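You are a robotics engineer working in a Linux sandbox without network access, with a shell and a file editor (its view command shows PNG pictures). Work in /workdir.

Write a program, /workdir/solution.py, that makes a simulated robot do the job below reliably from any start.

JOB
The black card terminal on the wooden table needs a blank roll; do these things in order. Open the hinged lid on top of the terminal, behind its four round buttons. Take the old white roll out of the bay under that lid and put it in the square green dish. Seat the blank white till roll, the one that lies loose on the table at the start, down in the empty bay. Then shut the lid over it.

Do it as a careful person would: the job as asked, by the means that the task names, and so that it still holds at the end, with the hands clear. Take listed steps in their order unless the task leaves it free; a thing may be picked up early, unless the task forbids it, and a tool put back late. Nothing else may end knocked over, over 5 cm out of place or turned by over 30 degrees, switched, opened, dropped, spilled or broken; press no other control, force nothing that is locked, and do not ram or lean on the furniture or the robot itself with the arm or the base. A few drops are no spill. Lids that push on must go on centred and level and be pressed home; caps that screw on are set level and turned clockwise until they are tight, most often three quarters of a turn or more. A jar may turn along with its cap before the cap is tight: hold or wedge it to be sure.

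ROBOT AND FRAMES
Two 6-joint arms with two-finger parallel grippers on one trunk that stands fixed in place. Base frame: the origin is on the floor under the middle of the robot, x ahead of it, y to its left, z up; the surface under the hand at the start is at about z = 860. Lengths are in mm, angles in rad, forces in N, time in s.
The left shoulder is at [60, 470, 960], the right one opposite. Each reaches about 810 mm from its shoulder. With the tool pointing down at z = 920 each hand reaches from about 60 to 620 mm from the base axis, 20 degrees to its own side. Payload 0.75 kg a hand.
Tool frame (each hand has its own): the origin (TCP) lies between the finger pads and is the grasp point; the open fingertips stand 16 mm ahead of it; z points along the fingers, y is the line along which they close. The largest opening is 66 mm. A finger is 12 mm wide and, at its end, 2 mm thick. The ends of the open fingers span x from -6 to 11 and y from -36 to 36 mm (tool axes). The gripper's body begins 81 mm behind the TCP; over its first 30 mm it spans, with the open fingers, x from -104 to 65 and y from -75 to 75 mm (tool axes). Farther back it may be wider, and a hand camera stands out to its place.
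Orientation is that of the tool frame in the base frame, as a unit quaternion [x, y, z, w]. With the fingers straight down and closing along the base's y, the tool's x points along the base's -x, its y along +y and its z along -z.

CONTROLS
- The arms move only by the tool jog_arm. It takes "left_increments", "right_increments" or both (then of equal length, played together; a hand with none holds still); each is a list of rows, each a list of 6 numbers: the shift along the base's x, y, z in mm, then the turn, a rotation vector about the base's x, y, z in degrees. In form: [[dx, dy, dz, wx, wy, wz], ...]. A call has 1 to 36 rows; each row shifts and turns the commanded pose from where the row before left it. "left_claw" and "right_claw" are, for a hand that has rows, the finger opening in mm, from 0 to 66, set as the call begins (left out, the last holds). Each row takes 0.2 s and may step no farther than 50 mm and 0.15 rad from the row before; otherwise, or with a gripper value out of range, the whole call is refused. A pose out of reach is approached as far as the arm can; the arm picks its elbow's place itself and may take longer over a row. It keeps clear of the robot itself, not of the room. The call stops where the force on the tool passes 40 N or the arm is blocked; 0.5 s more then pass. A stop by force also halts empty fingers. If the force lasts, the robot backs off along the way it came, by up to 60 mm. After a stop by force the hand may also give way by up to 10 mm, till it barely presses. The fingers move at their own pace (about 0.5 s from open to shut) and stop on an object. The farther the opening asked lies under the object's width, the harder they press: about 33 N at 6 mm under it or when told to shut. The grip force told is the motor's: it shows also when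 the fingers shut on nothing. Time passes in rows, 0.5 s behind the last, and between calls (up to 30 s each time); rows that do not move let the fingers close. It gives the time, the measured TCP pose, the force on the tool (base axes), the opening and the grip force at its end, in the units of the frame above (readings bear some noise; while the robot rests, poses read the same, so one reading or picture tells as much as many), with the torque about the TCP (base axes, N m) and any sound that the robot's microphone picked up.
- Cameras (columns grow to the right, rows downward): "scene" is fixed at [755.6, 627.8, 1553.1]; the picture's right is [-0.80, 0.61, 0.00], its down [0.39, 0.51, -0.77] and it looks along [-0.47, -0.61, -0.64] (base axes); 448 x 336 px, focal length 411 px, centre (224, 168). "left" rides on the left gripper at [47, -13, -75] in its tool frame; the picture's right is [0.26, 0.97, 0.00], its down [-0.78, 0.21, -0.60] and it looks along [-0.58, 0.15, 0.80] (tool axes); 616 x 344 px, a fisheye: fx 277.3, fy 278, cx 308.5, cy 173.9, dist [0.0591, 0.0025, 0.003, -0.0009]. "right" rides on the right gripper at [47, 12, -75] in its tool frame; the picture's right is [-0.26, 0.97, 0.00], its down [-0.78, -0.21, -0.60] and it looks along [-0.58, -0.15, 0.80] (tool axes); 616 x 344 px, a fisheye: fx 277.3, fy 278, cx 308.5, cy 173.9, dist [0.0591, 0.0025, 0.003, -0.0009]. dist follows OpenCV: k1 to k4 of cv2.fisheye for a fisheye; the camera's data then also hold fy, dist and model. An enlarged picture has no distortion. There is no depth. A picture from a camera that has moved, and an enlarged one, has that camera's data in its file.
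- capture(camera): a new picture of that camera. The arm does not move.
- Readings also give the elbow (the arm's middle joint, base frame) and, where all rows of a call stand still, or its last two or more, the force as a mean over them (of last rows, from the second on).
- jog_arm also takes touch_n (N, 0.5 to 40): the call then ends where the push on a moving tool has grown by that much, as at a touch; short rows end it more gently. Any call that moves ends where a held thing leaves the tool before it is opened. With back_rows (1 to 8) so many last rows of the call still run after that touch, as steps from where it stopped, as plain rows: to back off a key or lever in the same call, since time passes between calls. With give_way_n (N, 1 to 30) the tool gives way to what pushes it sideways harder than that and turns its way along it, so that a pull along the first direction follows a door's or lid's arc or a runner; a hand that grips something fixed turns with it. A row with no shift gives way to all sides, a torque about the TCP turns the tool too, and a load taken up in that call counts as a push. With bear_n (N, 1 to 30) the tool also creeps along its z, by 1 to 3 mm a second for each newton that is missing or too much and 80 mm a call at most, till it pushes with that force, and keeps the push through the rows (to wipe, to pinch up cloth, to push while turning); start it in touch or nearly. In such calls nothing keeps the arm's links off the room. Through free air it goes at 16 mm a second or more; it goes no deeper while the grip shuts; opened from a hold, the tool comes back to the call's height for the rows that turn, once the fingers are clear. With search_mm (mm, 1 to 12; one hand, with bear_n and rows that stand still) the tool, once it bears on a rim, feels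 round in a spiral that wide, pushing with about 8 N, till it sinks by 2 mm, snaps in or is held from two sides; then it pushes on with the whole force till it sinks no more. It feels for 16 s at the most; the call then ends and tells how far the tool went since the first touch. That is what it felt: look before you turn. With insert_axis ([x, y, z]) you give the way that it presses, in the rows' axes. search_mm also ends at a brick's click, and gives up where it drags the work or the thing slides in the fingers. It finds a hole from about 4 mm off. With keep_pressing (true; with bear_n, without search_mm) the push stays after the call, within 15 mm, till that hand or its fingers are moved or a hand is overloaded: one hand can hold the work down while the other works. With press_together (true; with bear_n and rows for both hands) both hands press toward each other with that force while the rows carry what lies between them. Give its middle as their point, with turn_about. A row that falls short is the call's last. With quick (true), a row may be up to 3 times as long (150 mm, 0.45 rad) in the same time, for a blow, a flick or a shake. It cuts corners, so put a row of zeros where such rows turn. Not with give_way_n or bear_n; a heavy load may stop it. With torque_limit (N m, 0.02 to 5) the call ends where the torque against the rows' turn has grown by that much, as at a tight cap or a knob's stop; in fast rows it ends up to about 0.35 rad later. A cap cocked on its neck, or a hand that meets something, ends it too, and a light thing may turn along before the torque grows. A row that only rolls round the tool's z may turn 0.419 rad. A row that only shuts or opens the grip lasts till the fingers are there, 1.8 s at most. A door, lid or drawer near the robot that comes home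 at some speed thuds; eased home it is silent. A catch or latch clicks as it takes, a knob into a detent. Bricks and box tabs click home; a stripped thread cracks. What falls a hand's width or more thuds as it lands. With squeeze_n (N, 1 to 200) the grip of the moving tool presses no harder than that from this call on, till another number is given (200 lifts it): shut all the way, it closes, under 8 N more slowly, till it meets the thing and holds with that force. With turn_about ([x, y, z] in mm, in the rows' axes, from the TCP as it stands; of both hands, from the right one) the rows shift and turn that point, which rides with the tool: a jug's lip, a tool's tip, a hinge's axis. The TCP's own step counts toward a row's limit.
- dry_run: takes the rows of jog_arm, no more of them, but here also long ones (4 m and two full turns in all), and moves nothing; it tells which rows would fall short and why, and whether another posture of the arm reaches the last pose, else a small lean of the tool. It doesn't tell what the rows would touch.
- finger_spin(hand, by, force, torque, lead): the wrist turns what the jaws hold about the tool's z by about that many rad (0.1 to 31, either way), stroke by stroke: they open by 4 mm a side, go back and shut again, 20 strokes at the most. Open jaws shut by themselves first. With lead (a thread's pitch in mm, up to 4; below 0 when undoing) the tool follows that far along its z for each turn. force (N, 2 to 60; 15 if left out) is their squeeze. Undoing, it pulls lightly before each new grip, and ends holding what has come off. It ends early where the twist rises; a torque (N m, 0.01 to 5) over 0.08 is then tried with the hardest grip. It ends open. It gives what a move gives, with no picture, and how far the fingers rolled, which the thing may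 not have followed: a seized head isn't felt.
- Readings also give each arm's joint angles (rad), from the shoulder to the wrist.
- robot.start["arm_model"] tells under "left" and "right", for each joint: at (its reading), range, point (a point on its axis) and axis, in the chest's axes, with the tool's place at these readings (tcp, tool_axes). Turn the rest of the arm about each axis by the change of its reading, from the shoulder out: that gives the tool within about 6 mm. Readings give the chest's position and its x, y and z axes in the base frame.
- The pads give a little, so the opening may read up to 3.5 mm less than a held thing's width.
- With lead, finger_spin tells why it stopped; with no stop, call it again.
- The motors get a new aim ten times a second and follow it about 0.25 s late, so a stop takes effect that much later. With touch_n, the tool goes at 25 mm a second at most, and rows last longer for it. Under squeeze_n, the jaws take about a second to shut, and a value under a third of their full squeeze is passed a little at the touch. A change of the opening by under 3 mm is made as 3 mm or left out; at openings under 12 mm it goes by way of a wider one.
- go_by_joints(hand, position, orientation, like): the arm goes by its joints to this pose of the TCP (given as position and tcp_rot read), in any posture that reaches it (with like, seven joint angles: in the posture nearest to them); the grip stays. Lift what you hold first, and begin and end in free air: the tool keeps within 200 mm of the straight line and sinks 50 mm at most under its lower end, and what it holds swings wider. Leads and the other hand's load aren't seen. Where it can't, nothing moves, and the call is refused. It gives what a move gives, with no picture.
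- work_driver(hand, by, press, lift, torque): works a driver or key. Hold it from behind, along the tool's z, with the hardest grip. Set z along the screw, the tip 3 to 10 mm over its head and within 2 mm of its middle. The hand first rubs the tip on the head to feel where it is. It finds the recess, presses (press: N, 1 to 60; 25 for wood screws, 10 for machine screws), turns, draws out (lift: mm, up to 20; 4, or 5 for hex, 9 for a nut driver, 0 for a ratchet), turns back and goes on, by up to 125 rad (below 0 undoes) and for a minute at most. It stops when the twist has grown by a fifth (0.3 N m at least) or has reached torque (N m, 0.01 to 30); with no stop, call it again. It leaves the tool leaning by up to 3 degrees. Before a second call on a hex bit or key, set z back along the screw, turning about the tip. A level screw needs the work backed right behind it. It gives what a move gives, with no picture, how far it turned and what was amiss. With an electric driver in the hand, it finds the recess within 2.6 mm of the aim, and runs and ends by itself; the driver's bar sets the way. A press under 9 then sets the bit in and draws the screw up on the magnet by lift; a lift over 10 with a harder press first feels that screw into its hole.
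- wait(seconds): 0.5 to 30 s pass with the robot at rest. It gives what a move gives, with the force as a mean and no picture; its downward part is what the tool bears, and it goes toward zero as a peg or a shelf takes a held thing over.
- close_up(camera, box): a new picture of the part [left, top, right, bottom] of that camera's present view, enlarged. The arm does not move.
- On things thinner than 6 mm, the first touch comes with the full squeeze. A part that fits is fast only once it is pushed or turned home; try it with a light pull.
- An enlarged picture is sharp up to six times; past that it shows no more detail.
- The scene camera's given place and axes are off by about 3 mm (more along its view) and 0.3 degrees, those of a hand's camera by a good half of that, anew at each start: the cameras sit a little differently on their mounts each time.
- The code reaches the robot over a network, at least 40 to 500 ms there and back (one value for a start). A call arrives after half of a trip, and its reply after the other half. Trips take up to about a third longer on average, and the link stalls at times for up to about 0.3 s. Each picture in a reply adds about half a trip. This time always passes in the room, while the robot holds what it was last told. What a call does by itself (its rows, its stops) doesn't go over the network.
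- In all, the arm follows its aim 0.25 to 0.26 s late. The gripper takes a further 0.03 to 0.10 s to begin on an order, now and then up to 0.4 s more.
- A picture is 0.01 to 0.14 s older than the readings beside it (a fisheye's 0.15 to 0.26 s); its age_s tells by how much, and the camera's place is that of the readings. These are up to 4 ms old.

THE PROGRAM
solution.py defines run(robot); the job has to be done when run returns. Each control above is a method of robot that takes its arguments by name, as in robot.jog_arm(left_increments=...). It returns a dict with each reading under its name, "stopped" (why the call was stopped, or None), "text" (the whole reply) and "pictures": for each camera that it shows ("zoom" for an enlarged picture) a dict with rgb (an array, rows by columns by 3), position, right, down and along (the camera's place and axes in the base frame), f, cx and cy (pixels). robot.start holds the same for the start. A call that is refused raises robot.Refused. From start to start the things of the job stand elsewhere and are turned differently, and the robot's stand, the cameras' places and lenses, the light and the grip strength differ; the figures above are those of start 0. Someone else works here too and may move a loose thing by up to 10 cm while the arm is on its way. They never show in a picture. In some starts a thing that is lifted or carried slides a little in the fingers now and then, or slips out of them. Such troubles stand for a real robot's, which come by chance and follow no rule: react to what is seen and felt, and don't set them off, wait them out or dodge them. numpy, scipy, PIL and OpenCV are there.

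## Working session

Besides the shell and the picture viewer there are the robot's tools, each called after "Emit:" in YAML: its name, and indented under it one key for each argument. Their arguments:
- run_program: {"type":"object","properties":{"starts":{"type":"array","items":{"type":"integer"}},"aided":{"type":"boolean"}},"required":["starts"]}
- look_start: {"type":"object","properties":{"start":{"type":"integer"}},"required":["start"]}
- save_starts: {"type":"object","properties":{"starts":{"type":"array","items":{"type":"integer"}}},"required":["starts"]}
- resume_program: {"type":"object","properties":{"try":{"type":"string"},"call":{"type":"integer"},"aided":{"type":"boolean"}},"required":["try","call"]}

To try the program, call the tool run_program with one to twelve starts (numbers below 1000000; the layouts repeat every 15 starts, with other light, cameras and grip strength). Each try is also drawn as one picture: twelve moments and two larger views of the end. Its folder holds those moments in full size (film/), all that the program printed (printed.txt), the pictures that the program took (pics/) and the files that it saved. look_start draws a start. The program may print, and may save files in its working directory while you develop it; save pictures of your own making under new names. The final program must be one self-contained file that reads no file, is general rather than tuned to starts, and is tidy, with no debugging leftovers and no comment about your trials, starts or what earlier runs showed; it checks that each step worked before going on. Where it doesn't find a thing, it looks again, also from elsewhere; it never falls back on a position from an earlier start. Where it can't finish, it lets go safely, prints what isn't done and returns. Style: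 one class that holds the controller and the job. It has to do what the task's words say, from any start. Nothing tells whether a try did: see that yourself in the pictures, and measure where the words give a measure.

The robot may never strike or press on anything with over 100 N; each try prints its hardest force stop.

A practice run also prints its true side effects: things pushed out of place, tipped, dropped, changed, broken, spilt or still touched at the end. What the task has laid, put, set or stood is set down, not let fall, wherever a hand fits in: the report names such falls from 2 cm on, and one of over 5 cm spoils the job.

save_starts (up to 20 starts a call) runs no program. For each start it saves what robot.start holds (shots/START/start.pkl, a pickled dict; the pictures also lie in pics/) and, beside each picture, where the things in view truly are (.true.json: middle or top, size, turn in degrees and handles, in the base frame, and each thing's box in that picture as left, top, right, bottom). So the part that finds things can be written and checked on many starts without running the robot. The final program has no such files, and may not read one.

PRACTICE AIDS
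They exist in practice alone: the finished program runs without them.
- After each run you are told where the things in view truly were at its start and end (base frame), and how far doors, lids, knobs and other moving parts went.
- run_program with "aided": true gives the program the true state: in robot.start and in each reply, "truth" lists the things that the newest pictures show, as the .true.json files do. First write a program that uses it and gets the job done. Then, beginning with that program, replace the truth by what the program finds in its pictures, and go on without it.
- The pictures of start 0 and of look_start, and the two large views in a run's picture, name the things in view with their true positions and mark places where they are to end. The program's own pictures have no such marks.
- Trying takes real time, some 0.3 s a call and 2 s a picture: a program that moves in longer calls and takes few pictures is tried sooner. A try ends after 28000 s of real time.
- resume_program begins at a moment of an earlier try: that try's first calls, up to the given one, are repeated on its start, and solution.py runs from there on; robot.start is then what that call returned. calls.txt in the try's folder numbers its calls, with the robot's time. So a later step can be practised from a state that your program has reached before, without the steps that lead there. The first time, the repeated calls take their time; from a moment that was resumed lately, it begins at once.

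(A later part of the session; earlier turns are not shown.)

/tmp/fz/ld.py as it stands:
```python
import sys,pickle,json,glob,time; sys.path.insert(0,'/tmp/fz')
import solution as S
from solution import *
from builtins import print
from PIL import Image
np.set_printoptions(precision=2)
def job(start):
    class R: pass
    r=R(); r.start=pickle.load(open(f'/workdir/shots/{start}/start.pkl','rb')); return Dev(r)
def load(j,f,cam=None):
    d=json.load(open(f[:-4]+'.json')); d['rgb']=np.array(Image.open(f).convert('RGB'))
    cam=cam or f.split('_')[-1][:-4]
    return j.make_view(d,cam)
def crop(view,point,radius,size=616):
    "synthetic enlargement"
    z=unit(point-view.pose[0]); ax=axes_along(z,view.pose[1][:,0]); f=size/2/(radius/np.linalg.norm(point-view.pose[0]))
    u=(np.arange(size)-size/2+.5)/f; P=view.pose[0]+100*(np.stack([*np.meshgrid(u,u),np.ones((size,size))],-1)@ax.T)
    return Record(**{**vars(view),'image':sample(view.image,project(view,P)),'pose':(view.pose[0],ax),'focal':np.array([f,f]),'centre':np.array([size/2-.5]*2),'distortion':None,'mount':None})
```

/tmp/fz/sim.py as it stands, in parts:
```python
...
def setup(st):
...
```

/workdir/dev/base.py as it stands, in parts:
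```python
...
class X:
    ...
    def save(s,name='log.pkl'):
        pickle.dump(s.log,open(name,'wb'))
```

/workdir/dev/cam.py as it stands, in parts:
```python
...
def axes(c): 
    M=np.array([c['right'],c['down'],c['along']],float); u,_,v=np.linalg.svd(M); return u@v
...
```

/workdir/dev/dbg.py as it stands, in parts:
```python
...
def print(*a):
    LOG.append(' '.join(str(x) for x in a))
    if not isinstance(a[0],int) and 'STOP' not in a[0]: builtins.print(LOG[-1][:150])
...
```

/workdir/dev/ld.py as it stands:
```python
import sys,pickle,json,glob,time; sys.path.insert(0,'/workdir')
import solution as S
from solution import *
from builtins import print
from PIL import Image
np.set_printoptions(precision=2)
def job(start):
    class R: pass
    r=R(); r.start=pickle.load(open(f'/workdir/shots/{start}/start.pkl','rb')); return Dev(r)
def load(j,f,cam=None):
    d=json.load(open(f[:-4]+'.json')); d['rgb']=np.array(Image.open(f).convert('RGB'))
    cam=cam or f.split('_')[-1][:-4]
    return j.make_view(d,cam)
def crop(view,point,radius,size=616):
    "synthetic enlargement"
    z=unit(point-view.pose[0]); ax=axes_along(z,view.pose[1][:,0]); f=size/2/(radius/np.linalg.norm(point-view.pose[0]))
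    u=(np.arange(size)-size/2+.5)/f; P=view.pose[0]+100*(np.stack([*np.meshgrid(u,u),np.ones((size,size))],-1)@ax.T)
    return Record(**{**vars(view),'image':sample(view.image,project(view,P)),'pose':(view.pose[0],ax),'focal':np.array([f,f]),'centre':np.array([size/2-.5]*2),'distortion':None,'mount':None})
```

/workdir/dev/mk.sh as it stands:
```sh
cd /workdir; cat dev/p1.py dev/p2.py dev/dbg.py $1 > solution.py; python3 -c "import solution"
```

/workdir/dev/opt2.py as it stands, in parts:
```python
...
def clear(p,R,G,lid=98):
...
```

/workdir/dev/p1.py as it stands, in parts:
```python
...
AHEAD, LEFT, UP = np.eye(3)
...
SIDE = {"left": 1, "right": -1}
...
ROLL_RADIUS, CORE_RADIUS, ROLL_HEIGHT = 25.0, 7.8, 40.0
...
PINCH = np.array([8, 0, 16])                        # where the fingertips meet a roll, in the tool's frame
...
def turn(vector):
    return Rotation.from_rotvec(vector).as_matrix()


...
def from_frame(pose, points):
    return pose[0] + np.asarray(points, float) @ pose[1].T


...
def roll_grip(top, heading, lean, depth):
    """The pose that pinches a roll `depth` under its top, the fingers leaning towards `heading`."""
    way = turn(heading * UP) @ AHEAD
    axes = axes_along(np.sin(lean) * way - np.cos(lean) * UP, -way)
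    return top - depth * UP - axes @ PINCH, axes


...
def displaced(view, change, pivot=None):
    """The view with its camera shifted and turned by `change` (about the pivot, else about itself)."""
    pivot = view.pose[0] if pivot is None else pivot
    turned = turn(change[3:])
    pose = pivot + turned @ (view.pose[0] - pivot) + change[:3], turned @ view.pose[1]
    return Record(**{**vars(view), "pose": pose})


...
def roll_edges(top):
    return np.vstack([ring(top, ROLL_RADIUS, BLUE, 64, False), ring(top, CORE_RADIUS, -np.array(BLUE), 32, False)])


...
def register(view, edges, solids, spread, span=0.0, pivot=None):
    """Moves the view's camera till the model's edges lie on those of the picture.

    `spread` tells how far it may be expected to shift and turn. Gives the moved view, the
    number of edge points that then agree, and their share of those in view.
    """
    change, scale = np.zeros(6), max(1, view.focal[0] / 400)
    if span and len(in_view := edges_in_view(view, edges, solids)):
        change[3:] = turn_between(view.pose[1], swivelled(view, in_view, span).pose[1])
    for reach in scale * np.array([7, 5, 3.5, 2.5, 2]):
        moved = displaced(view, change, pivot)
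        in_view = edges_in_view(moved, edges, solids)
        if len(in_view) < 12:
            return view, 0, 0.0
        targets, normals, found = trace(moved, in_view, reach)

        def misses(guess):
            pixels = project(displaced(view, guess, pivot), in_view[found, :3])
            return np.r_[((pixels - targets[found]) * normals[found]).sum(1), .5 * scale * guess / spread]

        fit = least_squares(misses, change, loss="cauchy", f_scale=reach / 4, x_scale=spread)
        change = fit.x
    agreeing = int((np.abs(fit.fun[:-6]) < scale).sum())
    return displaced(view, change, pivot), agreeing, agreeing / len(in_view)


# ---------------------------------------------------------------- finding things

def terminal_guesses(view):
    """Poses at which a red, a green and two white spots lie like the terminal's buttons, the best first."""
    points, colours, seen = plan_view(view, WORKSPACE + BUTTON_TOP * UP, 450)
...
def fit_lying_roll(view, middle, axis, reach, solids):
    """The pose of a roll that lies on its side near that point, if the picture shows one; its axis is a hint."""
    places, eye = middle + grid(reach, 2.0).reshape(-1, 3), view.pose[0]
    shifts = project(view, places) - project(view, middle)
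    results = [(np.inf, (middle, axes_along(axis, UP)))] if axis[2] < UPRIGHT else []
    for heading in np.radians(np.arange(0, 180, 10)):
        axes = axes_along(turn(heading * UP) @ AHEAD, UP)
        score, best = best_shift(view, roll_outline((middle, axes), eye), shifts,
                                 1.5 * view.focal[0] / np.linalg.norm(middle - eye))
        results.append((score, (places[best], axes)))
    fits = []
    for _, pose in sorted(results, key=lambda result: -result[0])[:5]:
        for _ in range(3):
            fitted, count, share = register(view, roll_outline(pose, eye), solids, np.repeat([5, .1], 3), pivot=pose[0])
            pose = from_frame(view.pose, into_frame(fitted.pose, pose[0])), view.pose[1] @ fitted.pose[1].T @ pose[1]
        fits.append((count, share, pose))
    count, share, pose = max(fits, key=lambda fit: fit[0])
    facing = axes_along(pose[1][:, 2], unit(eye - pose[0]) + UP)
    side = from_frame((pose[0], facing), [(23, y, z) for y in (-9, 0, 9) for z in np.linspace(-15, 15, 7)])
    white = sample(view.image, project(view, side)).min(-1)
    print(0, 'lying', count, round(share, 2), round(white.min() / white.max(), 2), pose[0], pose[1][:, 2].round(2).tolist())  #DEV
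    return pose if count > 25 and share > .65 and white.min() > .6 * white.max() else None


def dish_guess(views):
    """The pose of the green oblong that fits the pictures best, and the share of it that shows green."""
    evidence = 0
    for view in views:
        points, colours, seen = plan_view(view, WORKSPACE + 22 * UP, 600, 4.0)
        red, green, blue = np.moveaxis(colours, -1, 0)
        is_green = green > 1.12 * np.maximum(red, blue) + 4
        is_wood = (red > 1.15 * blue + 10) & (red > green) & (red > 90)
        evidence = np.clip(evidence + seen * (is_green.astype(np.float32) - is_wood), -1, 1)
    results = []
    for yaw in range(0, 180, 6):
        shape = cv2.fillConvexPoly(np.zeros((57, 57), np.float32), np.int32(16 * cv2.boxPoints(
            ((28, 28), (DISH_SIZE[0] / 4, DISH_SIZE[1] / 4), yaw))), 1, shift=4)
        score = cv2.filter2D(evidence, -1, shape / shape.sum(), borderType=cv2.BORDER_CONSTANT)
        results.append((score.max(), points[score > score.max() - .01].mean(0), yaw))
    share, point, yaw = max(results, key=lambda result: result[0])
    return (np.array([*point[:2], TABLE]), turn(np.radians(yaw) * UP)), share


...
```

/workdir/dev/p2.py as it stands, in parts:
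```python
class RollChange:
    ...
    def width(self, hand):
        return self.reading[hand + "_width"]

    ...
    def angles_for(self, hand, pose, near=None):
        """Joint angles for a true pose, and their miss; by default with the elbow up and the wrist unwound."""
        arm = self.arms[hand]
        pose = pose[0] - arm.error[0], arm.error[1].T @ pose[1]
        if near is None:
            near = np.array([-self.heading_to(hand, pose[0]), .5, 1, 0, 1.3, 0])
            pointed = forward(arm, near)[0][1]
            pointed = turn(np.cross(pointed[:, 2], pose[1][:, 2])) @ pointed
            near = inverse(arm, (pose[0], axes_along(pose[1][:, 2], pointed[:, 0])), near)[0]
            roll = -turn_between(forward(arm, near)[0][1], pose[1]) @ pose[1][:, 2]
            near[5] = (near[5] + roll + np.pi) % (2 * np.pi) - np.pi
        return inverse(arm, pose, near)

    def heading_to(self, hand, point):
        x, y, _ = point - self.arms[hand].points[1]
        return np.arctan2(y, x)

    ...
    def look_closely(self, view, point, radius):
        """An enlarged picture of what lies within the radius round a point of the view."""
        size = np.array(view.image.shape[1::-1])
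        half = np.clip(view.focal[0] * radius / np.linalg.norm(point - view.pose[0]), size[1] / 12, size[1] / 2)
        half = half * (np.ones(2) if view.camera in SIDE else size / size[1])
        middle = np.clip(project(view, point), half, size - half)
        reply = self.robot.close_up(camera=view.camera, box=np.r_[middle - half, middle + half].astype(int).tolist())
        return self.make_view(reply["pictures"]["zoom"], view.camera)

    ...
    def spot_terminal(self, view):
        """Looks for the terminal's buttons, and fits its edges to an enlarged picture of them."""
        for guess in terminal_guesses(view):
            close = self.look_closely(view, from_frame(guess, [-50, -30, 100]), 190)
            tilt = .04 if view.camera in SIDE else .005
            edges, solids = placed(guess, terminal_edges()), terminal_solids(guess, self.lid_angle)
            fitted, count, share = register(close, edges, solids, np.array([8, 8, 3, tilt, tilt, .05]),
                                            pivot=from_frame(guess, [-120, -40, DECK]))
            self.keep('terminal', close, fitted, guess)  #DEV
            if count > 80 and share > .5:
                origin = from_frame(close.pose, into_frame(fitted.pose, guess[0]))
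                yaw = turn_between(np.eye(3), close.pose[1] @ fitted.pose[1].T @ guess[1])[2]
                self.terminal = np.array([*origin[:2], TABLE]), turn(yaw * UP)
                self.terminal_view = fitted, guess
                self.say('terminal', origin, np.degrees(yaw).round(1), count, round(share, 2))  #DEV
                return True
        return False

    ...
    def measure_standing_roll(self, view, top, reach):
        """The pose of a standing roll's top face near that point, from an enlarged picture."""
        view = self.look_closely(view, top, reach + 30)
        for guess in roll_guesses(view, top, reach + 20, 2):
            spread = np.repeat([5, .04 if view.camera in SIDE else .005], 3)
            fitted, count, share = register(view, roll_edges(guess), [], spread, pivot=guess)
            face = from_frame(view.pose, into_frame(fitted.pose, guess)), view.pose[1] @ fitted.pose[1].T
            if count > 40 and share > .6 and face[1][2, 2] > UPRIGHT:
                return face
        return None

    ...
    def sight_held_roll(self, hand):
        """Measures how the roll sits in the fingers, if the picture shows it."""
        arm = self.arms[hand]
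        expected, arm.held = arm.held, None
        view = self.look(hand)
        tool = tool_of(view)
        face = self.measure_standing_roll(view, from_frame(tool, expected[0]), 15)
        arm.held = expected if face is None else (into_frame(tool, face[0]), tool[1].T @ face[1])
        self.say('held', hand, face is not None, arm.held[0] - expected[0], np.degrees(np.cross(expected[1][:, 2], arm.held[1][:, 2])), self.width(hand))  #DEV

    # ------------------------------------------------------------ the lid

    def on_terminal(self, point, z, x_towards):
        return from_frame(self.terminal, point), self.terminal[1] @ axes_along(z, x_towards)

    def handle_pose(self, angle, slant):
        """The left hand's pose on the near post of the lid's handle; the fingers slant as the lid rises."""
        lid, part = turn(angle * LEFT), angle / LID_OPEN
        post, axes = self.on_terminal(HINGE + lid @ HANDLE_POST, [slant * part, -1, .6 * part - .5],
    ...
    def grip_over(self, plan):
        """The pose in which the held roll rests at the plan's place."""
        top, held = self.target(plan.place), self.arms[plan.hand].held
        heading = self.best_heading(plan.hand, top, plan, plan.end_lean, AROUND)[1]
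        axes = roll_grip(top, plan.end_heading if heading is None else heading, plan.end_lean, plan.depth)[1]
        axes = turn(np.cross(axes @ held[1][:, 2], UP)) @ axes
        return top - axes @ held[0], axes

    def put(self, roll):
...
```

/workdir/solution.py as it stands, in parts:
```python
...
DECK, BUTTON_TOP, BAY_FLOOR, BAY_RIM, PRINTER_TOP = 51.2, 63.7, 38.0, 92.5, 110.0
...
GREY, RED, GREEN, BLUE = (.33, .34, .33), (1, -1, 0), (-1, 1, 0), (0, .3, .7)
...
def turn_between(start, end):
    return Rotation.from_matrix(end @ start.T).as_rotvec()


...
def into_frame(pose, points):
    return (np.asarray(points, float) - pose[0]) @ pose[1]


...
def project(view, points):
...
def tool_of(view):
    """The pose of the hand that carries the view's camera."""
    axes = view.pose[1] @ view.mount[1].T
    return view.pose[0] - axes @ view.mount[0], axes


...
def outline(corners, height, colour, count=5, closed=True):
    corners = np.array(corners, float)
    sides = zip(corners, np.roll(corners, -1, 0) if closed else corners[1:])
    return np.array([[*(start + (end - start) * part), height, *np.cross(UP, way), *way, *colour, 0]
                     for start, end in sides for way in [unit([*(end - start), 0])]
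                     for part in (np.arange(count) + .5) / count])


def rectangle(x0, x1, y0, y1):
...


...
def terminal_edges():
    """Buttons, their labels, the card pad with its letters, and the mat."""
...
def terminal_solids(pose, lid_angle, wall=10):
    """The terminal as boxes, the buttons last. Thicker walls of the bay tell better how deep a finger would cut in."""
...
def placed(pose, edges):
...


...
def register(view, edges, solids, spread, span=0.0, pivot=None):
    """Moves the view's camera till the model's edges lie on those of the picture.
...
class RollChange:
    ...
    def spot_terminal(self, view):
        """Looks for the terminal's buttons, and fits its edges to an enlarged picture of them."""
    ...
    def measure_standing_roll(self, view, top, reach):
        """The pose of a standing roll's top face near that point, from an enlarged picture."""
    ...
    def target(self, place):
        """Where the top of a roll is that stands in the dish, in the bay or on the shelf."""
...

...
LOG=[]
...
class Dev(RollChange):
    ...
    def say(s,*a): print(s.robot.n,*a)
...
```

Emit:
run_program:
  starts: [12730]

```text
start 12730: the program ran to its end; ended at 278 s after 160 calls; force stops 0; side effects: none; picture: runs/036_start12730/film.png
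truly, at the start (base frame, mm): card terminal lid middle [544.0, 26.0, 962.0], turned to -0.0 degrees (shut 0.0, open 100.0); foam dish middle [517.0, 253.0, 877.0], turned 153.0 degrees; till roll middle [424.0, -320.0, 880.0], turned 69.0 degrees; card terminal enter button middle [395.0, 0.0, 921.0], slid to -0.0 (shut 0.0, open 6.0); card terminal cancel button middle [395.0, 50.0, 921.0], slid to -0.0 (shut 0.0, open 6.0); card terminal hundred button middle [455.0, 50.0, 921.0], slid to -0.0 (shut 0.0, open 6.0); card terminal fifty button middle [455.0, 0.0, 921.0], slid to -0.0 (shut 0.0, open 6.0); card terminal middle [475.0, -30.0, 915.0], turned -90.0 degrees; marigold head middle [449.0, 400.0, 874.0], turned 90.0 degrees; card terminal cord middle [596.0, -210.0, 898.0]; card terminal plug middle [580.0, -270.0, 881.0], turned 90.0 degrees; marigold head middle [430.0, 490.0, 874.0], turned 140.0 degrees
truly, at the end (base frame, mm): card terminal lid middle [544.0, 27.0, 962.0], turned to -0.0 degrees (shut 0.0, open 100.0); till roll middle [520.0, 255.0, 884.0], turned 19.0 degrees; foam dish middle [518.0, 252.0, 877.0], turned 153.0 degrees; till roll middle [547.0, 27.0, 918.0], turned 105.0 degrees; card terminal cancel button middle [394.0, 48.0, 921.0], slid to -0.0 (shut 0.0, open 6.0); card terminal enter button middle [395.0, -2.0, 921.0], slid to -0.0 (shut 0.0, open 6.0); card terminal hundred button middle [454.0, 49.0, 921.0], slid to -0.0 (shut 0.0, open 6.0); marigold head middle [449.0, 400.0, 874.0], turned 90.0 degrees; card terminal fifty button middle [455.0, -1.0, 921.0], slid to -0.0 (shut 0.0, open 6.0); card terminal middle [476.0, -31.0, 915.0], turned -89.0 degrees; marigold head middle [430.0, 490.0, 874.0], turned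 140.0 degrees
truly, parts that move: card terminal lid turns from 0 (shut) to 100 (open) degrees: -0 at the start, -0 to 99.1 on the way, -0 at the end; card terminal enter button slides from 0 (shut) to 6 (open) mm: -0 at the start, -0 to -0 on the way, -0 at the end; card terminal cancel button slides from 0 (shut) to 6 (open) mm: -0 at the start, -0 to -0 on the way, -0 at the end; card terminal hundred button slides from 0 (shut) to 6 (open) mm: -0 at the start, -0 to -0 on the way, -0 at the end; card terminal fifty button slides from 0 (shut) to 6 (open) mm: -0 at the start, -0 to -0 on the way, -0 at the end; garland table tissue drawer slides from 0 (shut) to 330 (open) mm: 0 at the start, 0 to 0 on the way, 0 at the end; garland table hook drawer slides from 0 (shut) to 330 (open) mm: 0 at the start, 0 to 0 on the way, 0 at the end
Done: the old roll is in the dish, the blank one is in the bay, and the lid is shut.
```

```bash
cd /workdir/dev && cat > e19.py <<'E'
from sim import *
rng=np.random.default_rng(0)
for st in (10,8,0,4,2,3):
    j=setup(st)
    for h in SIDE:
        side=SIDE[h]; axes=roll_grip(UP,np.radians(-42*side),np.radians(25),0)[1]
        pose=(from_frame(j.terminal,[-170,25*side-30,165]),j.terminal[1]@axes); bad=0; Q=[]
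        for k in range(40):
            j.arms[h].error=(rng.normal(0,5,3),turn(rng.normal(0,.04,3)))
            q,m=j.angles_for(h,pose); Q.append(q)
            if m>1 or abs(q[3])>1.5: bad+=1; b=(q,m)
        print(st,h,np.median(Q,0),bad,b if bad else '')
E
python3 e19.py; cd ..; ls runs/035_start12730/pics | grep png | sed -n '/^1[5-9]/p' | tr '\n' ' '; grep -E "sight|roll|held|set \[|down" runs/036_start12730/log.txt | cut -c1-110
```

```text
10 left [ 1.    0.41  1.17 -0.11  1.15  0.27] 0 
10 right [ 0.97  0.36  1.26 -0.12  1.08  0.26] 8 (array([ 0.9 ,  0.34,  1.26, -3.03, -1.09, -2.97]), np.float64(33.827506957677166))
8 left [ 0.94  0.25  1.42 -0.1   1.05  0.24] 0 
8 right [ 1.03  0.53  0.98 -0.13  1.21  0.32] 1 (array([ 0.95,  0.58,  0.89, -3.03, -1.28, -2.87]), np.float64(43.376525338807845))
0 left [ 1.03  0.16  1.55 -0.14  1.03  0.34] 0 
0 right [ 1.14  0.42  1.16 -0.21  1.15  0.45] 0 
4 left [ 1.14  0.46  1.1  -0.19  1.18  0.45] 0 
4 right [ 1.01  0.11  1.61 -0.14  0.99  0.29] 3 (array([ 0.93,  0.11,  1.65, -3.03, -0.92, -2.96]), np.float64(30.787046129634287))
2 left [ 0.96  0.01  1.73 -0.11  0.98  0.29] 0 
2 right [ 1.17  0.65  0.8  -0.19  1.31  0.44] 0 
3 left [ 1.09  0.29  1.36 -0.17  1.08  0.41] 0 
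3 right [ 1.07  0.26  1.4  -0.15  1.07  0.38] 0 
150_zoom.png 151_scene.png 152_scene.png 153_zoom.png 155_left.png 158_left.png 159_zoom.png 161_left.png 162_zoom.png 167_scene.png 168_zoom.png 169_scene.png 170_scene.png 171_zoom.png 173_left.png 175_left.png 176_zoom.png 179_left.png 180_zoom.png 182_left.png 183_zoom.png 198_left.png 199_zoom.png 12 sight left dp [-1.8 -1.4  3. ] dR [-0.2 -0.3 -0.4] [180.0, 0.93]
33 sight left dp [ 1.3 -1.9  4.7] dR [-0.2  0.6 -0.2] [173.0, 0.99]
36 roll left [ 1.  -0.6  1.3] [0.0, 0.0, 1.0]
39 roll left [-0.2 -0.3 -0.3] [-0.0, 0.0, 1.0]
42 roll left [0.  0.3 0.2] [-0.0, 0.0, 1.0]
46 down [ 1.9  0.5 -0.4] [18.5, -14.4, 12.4]
53 held left True [-0.3 -1.2 -0.2] [-0.1  0.1  0.1] 47.6
58 set [ 1.9 -0.3  2.4] [1.8, 0.1, 11.7]
58 set [-24.4 232.7  51.9] F [1.8, 0.1, 11.7] w 47.5 
73 sight right dp [ 3.3 -4.   0.2] dR [-1.9 -1.3  0.3] [191.0, 0.99]
76 roll right [1.1 0.4 0.1] [-0.02, -0.01, 1.0]
79 roll right [ 0.2 -0.7  0.3] [-0.0, 0.0, 1.0]
82 roll right [ 0.2 -0.2 -0.4] [0.0, -0.0, 1.0]
84 down [-1.3  0.8 -0.3] [3.8, 1.0, 6.6]
89 held right True [0.1 1.  0.1] [ 0.1  0.  -0. ] 47.5
94 set [1.2 0.5 0.9] [10.9, 8.8, 17.5]
94 set [-130.5  -89.6   90.8] F [10.9, 8.8, 17.5] w 47.5 
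104 sight left dp [ 1.3 -1.9  4.6] dR [-0.2  0.6 -0.2] [150.0, 0.82]
107 roll left [-0.1 -1.6 -1. ] [0.0, 0.0, 1.0]
110 roll left [-0.  -0.  -0.7] [-0.0, 0.0, 1.0]
113 roll left [-0.   0.   0.6] [-0.0, -0.0, 1.0]
118 down [0.5 0.4 2.3] [-8.2, 13.0, -0.1]
123 held left True [-0.1 -1.2 -0.5] [ 0.3  0.4 -0.1] 48.9
128 set [0.3 0.8 1.4] [-5.6, 7.8, 8.8]
128 set [ 1.1  1.6 88. ] F [-5.6, 7.8, 8.8] w 48.9 
141 sight left dp [-1.9 -1.4  3.6] dR [-0.1 -0.4 -0.4] [187.0, 0.94]
Done: the old roll is in the dish, the blank one is in the bay, and the lid is shut.
```

```bash
cd /workdir && python3 - <<'E'
p=open('dev/p2.py').read()
a="near = np.array([-self.heading_to(hand, pose[0]), .5, 1, 0, 1.3, 0])"
assert a in p
p=p.replace(a,"near = np.array([self.heading_to(hand, pose[0]) * arm.axes[0, 2], .5, 1, 0, 1.3, 0])")
open('dev/p2.py','w').write(p)
E
sh dev/mk.sh; cd dev; python3 e19.py | awk '{print $NF}' | tr '\n' ' '; echo; sed -n 12,30p ld.py; ls ../runs/035_start12730/pics | grep png | sed -n '/^0[2-7]/p' | tr '\n' ' '
```

```text
0 0 0 0 0 0 0 0 0 0 0 0 
    cam=cam or f.split('_')[-1][:-4]
    return j.make_view(d,cam)
def crop(view,point,radius,size=616):
    "synthetic enlargement"
    z=unit(point-view.pose[0]); ax=axes_along(z,view.pose[1][:,0]); f=size/2/(radius/np.linalg.norm(point-view.pose[0]))
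    u=(np.arange(size)-size/2+.5)/f; P=view.pose[0]+100*(np.stack([*np.meshgrid(u,u),np.ones((size,size))],-1)@ax.T)
    return Record(**{**vars(view),'image':sample(view.image,project(view,P)),'pose':(view.pose[0],ax),'focal':np.array([f,f]),'centre':np.array([size/2-.5]*2),'distortion':None,'mount':None})
033_scene.png 034_zoom.png 035_scene.png 036_zoom.png 037_scene.png 038_scene.png 039_zoom.png 042_left.png 044_left.png 045_zoom.png 048_left.png 049_zoom.png 051_left.png 052_zoom.png 070_scene.png 071_left.png 072_left.png 073_zoom.png 
```

```bash
cd /workdir/dev && python3 - <<'E' 2>&1 | tail -30
from ld import *
import solution as S
np.set_printoptions(precision=1,suppress=True)
D='/workdir/runs/035_start12730/pics/'
j=job(10); j.reading=dict(j.reading); j.say=lambda *a:None; j.keep=j.note=lambda *a:None; j.lid_angle=np.radians(95)
# camera mount of this try
for h in SIDE: j.arms[h].mount=j.arms[h].mount
def zoomer(f,cam): j.look_closely=lambda *a: load(j,D+f,cam)
zoomer('036_zoom.png','scene'); j.spot_terminal(load(j,D+'035_scene.png')); print('terminal',j.terminal[0])
zoomer('039_zoom.png','scene'); r=j.measure_standing_roll(load(j,D+'038_scene.png'),j.target('bay'),18); print('scene old roll',r[0])
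for deck,pics in (('042',[('044','045'),('048','049'),('051','052')]),('173',[('175','176'),('179','180'),('182','183')])):
    arm=j.arms['left']; arm.error=(np.zeros(3),np.eye(3)); v=load(j,D+deck+'_left.png')
    f,c,s=register(v,placed(j.terminal,terminal_edges()),terminal_solids(j.terminal,j.lid_angle),np.repeat([8,.06],3),.16)
    p,R=tool_of(f); arm.error=p-v.read[0],R@v.read[1].T; print(deck,arm.error[0],np.degrees(turn_between(np.eye(3),arm.error[1])),c,s)
    for a,b in pics:
        zoomer(b+'_zoom.png','left'); v=load(j,D+a+'_left.png')
        z=load(j,D+b+'_zoom.png','left'); top=j.target('bay' if deck=='042' else 'shelf')
        r=j.measure_standing_roll(v,top,100); print('  ',a,tool_of(v)[0],r and (r[0],r[1][:,2]*100))
zoomer('199_zoom.png','left'); v=load(j,D+'198_left.png'); t=tool_of(v); r=j.measure_standing_roll(v,from_frame(t,[8,0,5]),15); print('held',into_frame(t,r[0]),r[0])
im=v.image.astype(np.uint8).copy()
for e in outline(rectangle(-45,45,-46,46),BAY_RIM,GREY,20)[:,:3].tolist()+terminal_edges()[:,:3].tolist():
    u=project(v,from_frame(j.terminal,e)); cv2.circle(im,tuple(np.int32(u)),0,(255,0,0),-1)
Image.fromarray(im).resize((1232,688),Image.LANCZOS).save('m.png')
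zoomer('216_zoom.png','scene'); r=j.measure_standing_roll(load(j,D+'215_scene.png'),j.target('bay'),18); print('scene new roll',r and r[0])
E
```

```text
terminal [547.5  21.6 860. ]
scene old roll [547.5  22.  937.7]
042 [ 1.1 -1.9  4.5] [-0.2  0.4 -0.2] 171 0.9715909090909091
   044 [ 506.3   63.5 1012.9] (array([548.1,  21.5, 939.2]), array([ -0.1,   0.2, 100. ]))
   048 [544.7  21.2 985.8] (array([548.,  21., 939.]), array([ -0.1,   0.2, 100. ]))
   051 [547.4  20.3 969. ] (array([548.1,  21.3, 939.1]), array([ -0.1,   0.3, 100. ]))
173 [ 1.4 -1.6  4.8] [-0.1  0.5 -0.2] 122 0.7176470588235294
   175 [ 369.5    3.1 1010.7] (array([402.3, -39. , 950.5]), array([  0.1,   0.1, 100. ]))
   179 [404.2 -39.  992.9] (array([402.1, -39.3, 950.5]), array([  0.2,   0.1, 100. ]))
   182 [398.8 -38.3 955.1] (array([402.4, -38.7, 950.1]), array([ -0. ,   0.1, 100. ]))
Traceback (most recent call last):
  File "<stdin>", line 19, in <module>
TypeError: 'NoneType' object is not subscriptable
```

View /workdir/dev/m.png

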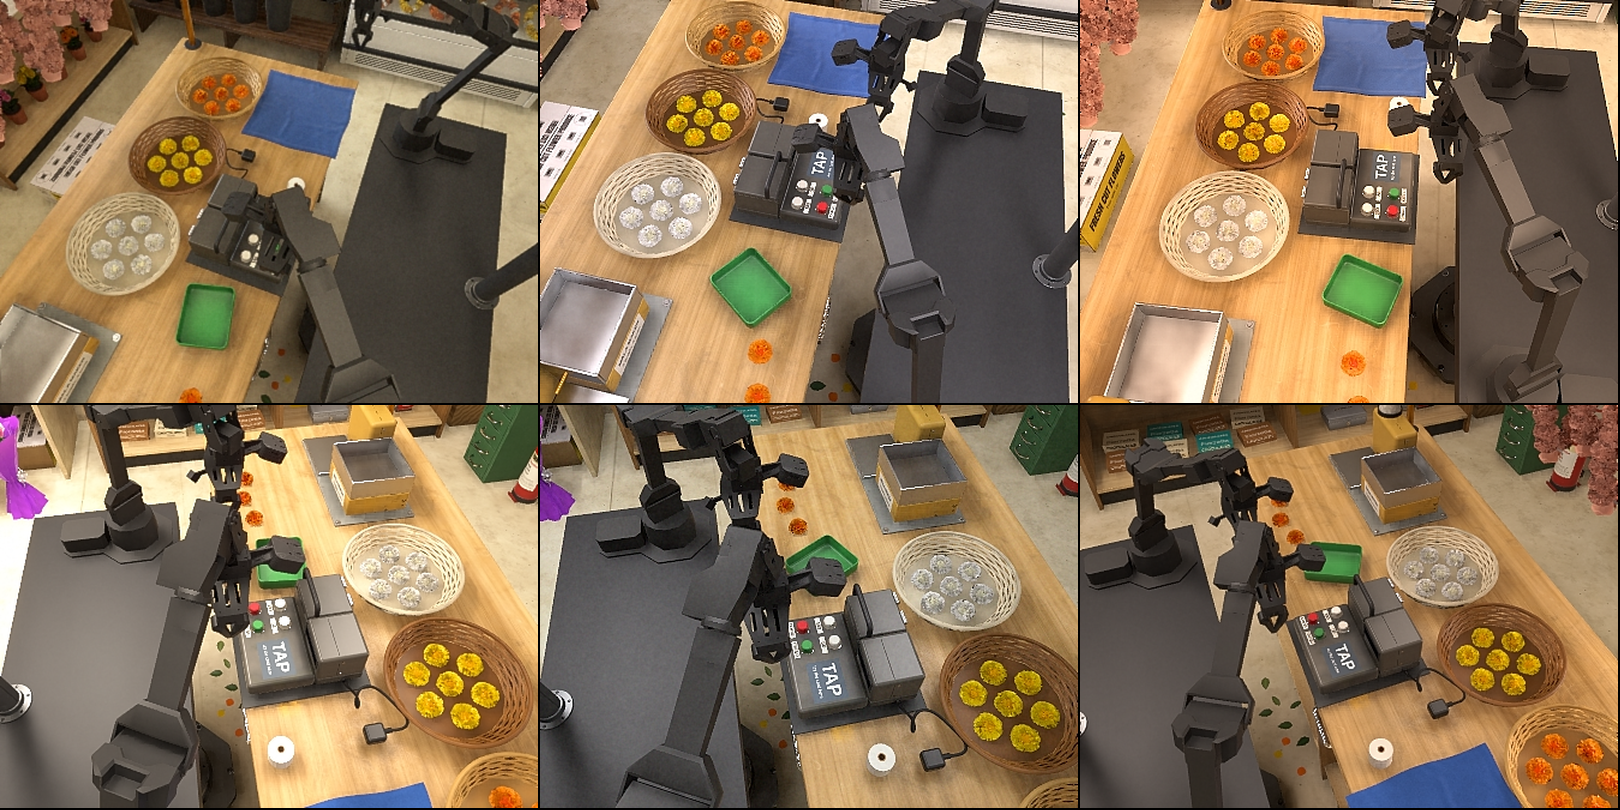

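```bash
cd /workdir && python3 -c "
from PIL import Image
W=Image.new('RGB',(1320,694))
for i,(a,b,c) in enumerate([('198_left','199_zoom','183_zoom'),('072_left','073_zoom','052_zoom')]):
    o=lambda n: Image.open(f'runs/035_start12730/pics/{n}.png').convert('RGB')
    W.paste(o(a),(0,i*350)); W.paste(o(b).resize((344,344)),(620,i*350)); W.paste(o(c).resize((344,344)),(970,i*350))
W.save('dev/m.png')"
```

```text
(no output)
```

View /workdir/dev/m.png

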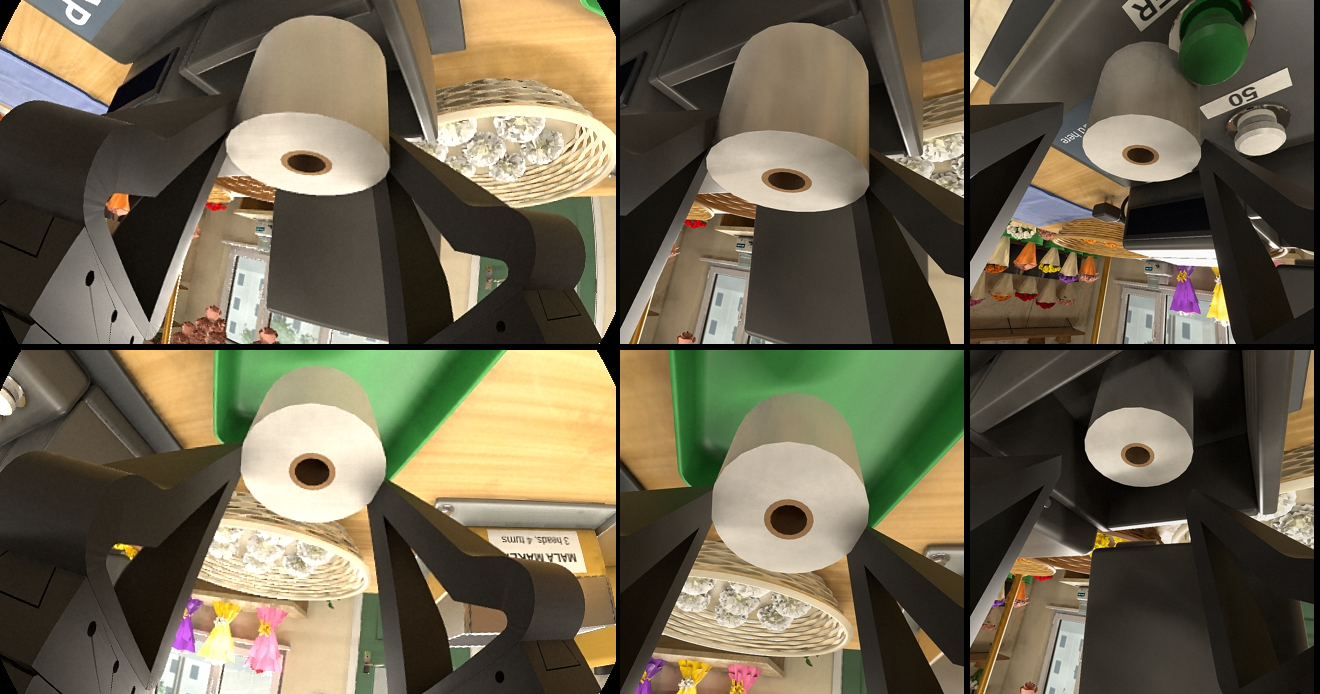

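```bash
cd /workdir && python3 - <<'E'
def edit(path, pairs):
    p=open(path).read()
    for a,b in pairs:
        assert p.count(a)==1,(a,p.count(a))
        p=p.replace(a,b)
    open(path,'w').write(p)
edit('dev/p1.py',[
('''def dish_guess(views):''','''def fit_held_roll(view, tool, held):
    """The pose, in the tool's frame, of the top of a roll that may have slid or pivoted between the fingertips."""
    fits = []
    for angle in np.radians([0, 12, -12, 24, -24, 36, -36]):
        turned = turn(angle * LEFT)
        top = from_frame(tool, PINCH + turned @ (held[0] - PINCH)), tool[1] @ turned @ held[1]
        fitted, count, share = register(view, placed(top, roll_edges(0 * UP)), [], np.repeat([10, .15], 3), .12)
        fits.append((count, share, as_seen(view, fitted, top)))
    count, share, top = max(fits, key=lambda fit: fit[0])
    print(0, 'heldfit', [fit[0] for fit in fits], round(share, 2))  #DEV
    return (into_frame(tool, top[0]), tool[1].T @ top[1]) if count > 40 and share > .6 else held


def dish_guess(views):'''),
('''    return displaced(view, change, pivot), agreeing, agreeing / len(in_view)
''','''    return displaced(view, change, pivot), agreeing, agreeing / len(in_view)


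def as_seen(view, fitted, pose):
    """Where a thing is that the view had to be moved to `fitted` to show at that pose."""
    return from_frame(view.pose, into_frame(fitted.pose, pose[0])), view.pose[1] @ fitted.pose[1].T @ pose[1]
'''),
('''            pose = from_frame(view.pose, into_frame(fitted.pose, pose[0])), view.pose[1] @ fitted.pose[1].T @ pose[1]
''','''            pose = as_seen(view, fitted, pose)
'''),
])
p=open('dev/p2.py').read()
a=p.index('        face = self.measure_standing_roll(view, from_frame(tool, expected[0]), 15)'); b=p.index('    # ------------------------------------------------------------ the lid')
p=p[:a]+'''        arm.held = fit_held_roll(self.look_closely(view, from_frame(tool, expected[0]), 45), tool, expected)
        self.say('held', hand, arm.held is not expected, arm.held[0] - expected[0], np.degrees(np.cross(expected[1][:, 2], arm.held[1][:, 2])), self.width(hand))  #DEV

'''+p[b:]
open('dev/p2.py','w').write(p)
edit('dev/p2.py',[
('''                origin = from_frame(close.pose, into_frame(fitted.pose, guess[0]))
                yaw = turn_between(np.eye(3), close.pose[1] @ fitted.pose[1].T @ guess[1])[2]
''','''                origin, axes = as_seen(close, fitted, guess)
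                yaw = turn_between(np.eye(3), axes)[2]
'''),
('''            face = from_frame(view.pose, into_frame(fitted.pose, guess)), view.pose[1] @ fitted.pose[1].T
''','''            face = as_seen(view, fitted, (guess, np.eye(3)))
'''),
('''        """The pose in which the held roll rests at the plan's place."""
''','''        """The pose in which the held roll rests at the plan's place. The hand makes up for a small tilt only."""
'''),
('''        axes = turn(np.cross(axes @ held[1][:, 2], UP)) @ axes
        return top - axes @ held[0], axes
''','''        tilt = np.cross(axes @ held[1][:, 2], UP)
        axes = turn(tilt / max(1, np.linalg.norm(tilt) / .12)) @ axes
        x, y, z = axes @ held[1][:, 2]
        middle = top + (ROLL_RADIUS * np.hypot(x, y) + ROLL_HEIGHT * (z / 2 - 1)) * UP
        return middle - axes @ from_frame(held, -ROLL_HEIGHT / 2 * UP), axes
'''),
])
E
sh dev/mk.sh; cd dev; cat > e20.py <<'E'
from ld import *
import solution as S, re
np.set_printoptions(precision=1,suppress=True)
def test(run,n,hand,lean,depth,ref=''):
    D=f'/workdir/runs/{run}/pics/'; j=job(int(run.split('start')[1])%15); j.reading=dict(j.reading); j.reading[hand+'_width']=48
    v=load(j,D+f'{n:03d}_{hand}.png'); z=load(j,D+f'{n+1:03d}_zoom.png',hand); tool=tool_of(v)
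    g=roll_grip(0*UP,0,np.radians(lean),depth); held=into_frame(g,0*UP),g[1].T
    S.LOG.clear(); t=time.time(); r=fit_held_roll(z,tool,held)
    print(run[4:],n,S.LOG[-1][10:],r[0]-held[0],np.degrees(np.cross(held[1][:,2],r[1][:,2])),round(time.time()-t,1),ref)
test('035_start12730',198,'left',30,11); test('035_start12730',72,'left',27,11)
for run in ['026_start3','026_start5','027_start11','027_start13','027_start14']:
    L=open(f'/workdir/runs/{run}/log.txt').read().split('\n'); calls=[l.split() for l in open(f'/workdir/runs/{run}/calls.txt')]
    names=sorted(f.split('/')[-1][:-4] for f in glob.glob(f'/workdir/runs/{run}/pics/*.png') if not f.split('/')[-1].startswith('000'))
    pic=dict(zip([int(c[0]) for c in calls if c[-1] in('capture','close_up')],names))
    for l in L:
        if ' plan ' in l: w=l.replace('[',' ').split(); lean=float(w[4]); depth=17 if w[3]=='shelf' else 11
        if ' held ' in l: w=l.split(); test(run,int(pic[int(w[0])-1][:3]),w[2],lean,depth,'was '+l[l.index('['):l.rindex(']')+1])
E
python3 e20.py
```

```text
start12730 198 [73, 33, 18, 16, 14, 29, 7] 0.97 [ -2.3  -1.  -11.1] [-0.  -1.4  0. ] 0.8 
start12730 72 [78, 25, 79, 24, 30, 14, 32] 1.0 [ 3.8 -0.7  4.9] [ -0.5 -15.2   0.2] 0.6 
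start3 67 [75, 23, 29, 25, 13, 14, 16] 1.0 [ 0.5  1.4 -1. ] [ 0.1  0.4 -0.1] 0.6 was [-0.3  1.4 -0.3] [-0.   0.3  0. ]
start3 112 [75, 3, 29, 25, 24, 20, 22] 1.0 [-4.4  0.6 -2.7] [-0.2 -0.7  0. ] 0.6 was [ 0.2  0.6 -0.5] [-0.2  0.1  0. ]
start3 147 [77, 35, 3, 30, 3, 20, 15] 1.0 [-3.7  1.1 -0.1] [-0.2  0.7  0.1] 0.6 was [-2.1  1.1  0.7] [-0.   0.7  0. ]
start5 69 [76, 23, 37, 25, 24, 23, 23] 1.0 [ 0.9 -1.9  2.7] [ 0.2  0.3 -0.1] 0.6 was [-1.6 -1.8 -0.7] [ 0.1 -0.1 -0.1]
start5 113 [70, 30, 37, 22, 26, 13, 5] 0.92 [-2.3  2.2 -0.1] [-0.4  1.   0.1] 0.6 was [ 0.3  2.3 -1.3] [-0.6  0.7  0.1]
start5 147 [76, 76, 23, 26, 14, 20, 14] 1.0 [-2.  -1.8 -0.3] [-0.2  0.   0.1] 0.6 was [-0.2 -1.8 -0.6] [ 0.   0.3 -0. ]
start11 69 [76, 23, 31, 26, 15, 18, 17] 1.0 [2.2 0.8 0.3] [-0.3  0.2  0.1] 0.6 was [-1.2  0.8 -0.9] [ 0.3  0.2 -0.1]
start11 113 [72, 26, 30, 20, 27, 0, 6] 0.95 [2.6 0.1 0.8] [ 0.   0.7 -0. ] 0.6 was [-0.4  0.1 -0.8] [-0.   0.5  0. ]
start11 147 [76, 32, 12, 32, 10, 16, 0] 1.0 [-1.2  0.8 -1.2] [ 0.1 -0.1 -0.1] 0.6 was [-0.1  0.8 -0.1] [-0.1 -0.   0.1]
start13 71 [77, 19, 33, 18, 20, 17, 21] 1.0 [3.  2.3 3.3] [-0.5 -0.   0.2] 0.5 was [-0.6  2.2 -0.7] [-0.4  0.2  0.2]Traceback (most recent call last):
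  File "/workdir/dev/e20.py", line 17, in <module>
    if ' held ' in l: w=l.split(); test(run,int(pic[int(w[0])-1][:3]),w[2],lean,depth,'was '+l[l.index('['):l.rindex(']')+1])
                                   ~~~~^^^^^^^^^^^^^^^^^^^^^^^^^^^^^^^^^^^^^^^^^^^^^^^^^^^^^^^^^^^^^^^^^^^^^^^^^^^^^^^^^^^^^^
  File "/workdir/dev/e20.py", line 6, in test
    v=load(j,D+f'{n:03d}_{hand}.png'); z=load(j,D+f'{n+1:03d}_zoom.png',hand); tool=tool_of(v)
                                         ~~~~^^^^^^^^^^^^^^^^^^^^^^^^^^^^^^^^
  File "/workdir/dev/ld.py", line 11, in load
    d=json.load(open(f[:-4]+'.json')); d['rgb']=np.array(Image.open(f).convert('RGB'))
                ~~~~^^^^^^^^^^^^^^^^
FileNotFoundError: [Errno 2] No such file or directory: '/workdir/runs/027_start13/pics/114_zoom.json'
```

```bash
cd /workdir; ls; ls dev; cat dev/final.sh; cat dev/mk.sh; wc -l dev/p1.py dev/p2.py solution.py
```

```text
dev
m.png
m2.png
m_left.png
m_right.png
m_scene.png
pics
runs
shots
solution.py
start0
ba.pkl
ba.py
base.py
calib.py
cam.py
dbg.py
e1.py
e10.py
e11.py
e12.py
e13.py
e14.py
e14_3.txt
e15.py
e16.py
e17.py
e18.py
e19.py
e2.py
e20.py
e3.py
e4.py
e5.py
e6.py
e7.py
e8.py
e9.py
f1.txt
final.sh
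final_v1.py
final_v2.py
fuzz.py
kin.py
ld.py
lidfit.py
m.png
mk.sh
mkres.py
mkt.sh
model.pkl
mont.py
opt.py
opt2.py
opt3.py
p1.py
p1_old.py
p2.py
p2_old.py
r.py
sim.py
sum.sh
t.py
topple.py
vis.py
x1.py
cd /workdir; { cat dev/p1.py dev/p2.py | grep -v '#DEV$'; printf '\n\ndef run(robot):\n    RollChange(robot).run()\n'; } > solution.py; python3 -c "import solution"
cd /workdir; cat dev/p1.py dev/p2.py dev/dbg.py $1 > solution.py; python3 -c "import solution"
   538 dev/p1.py
   670 dev/p2.py
  1254 solution.py
  2462 total
```

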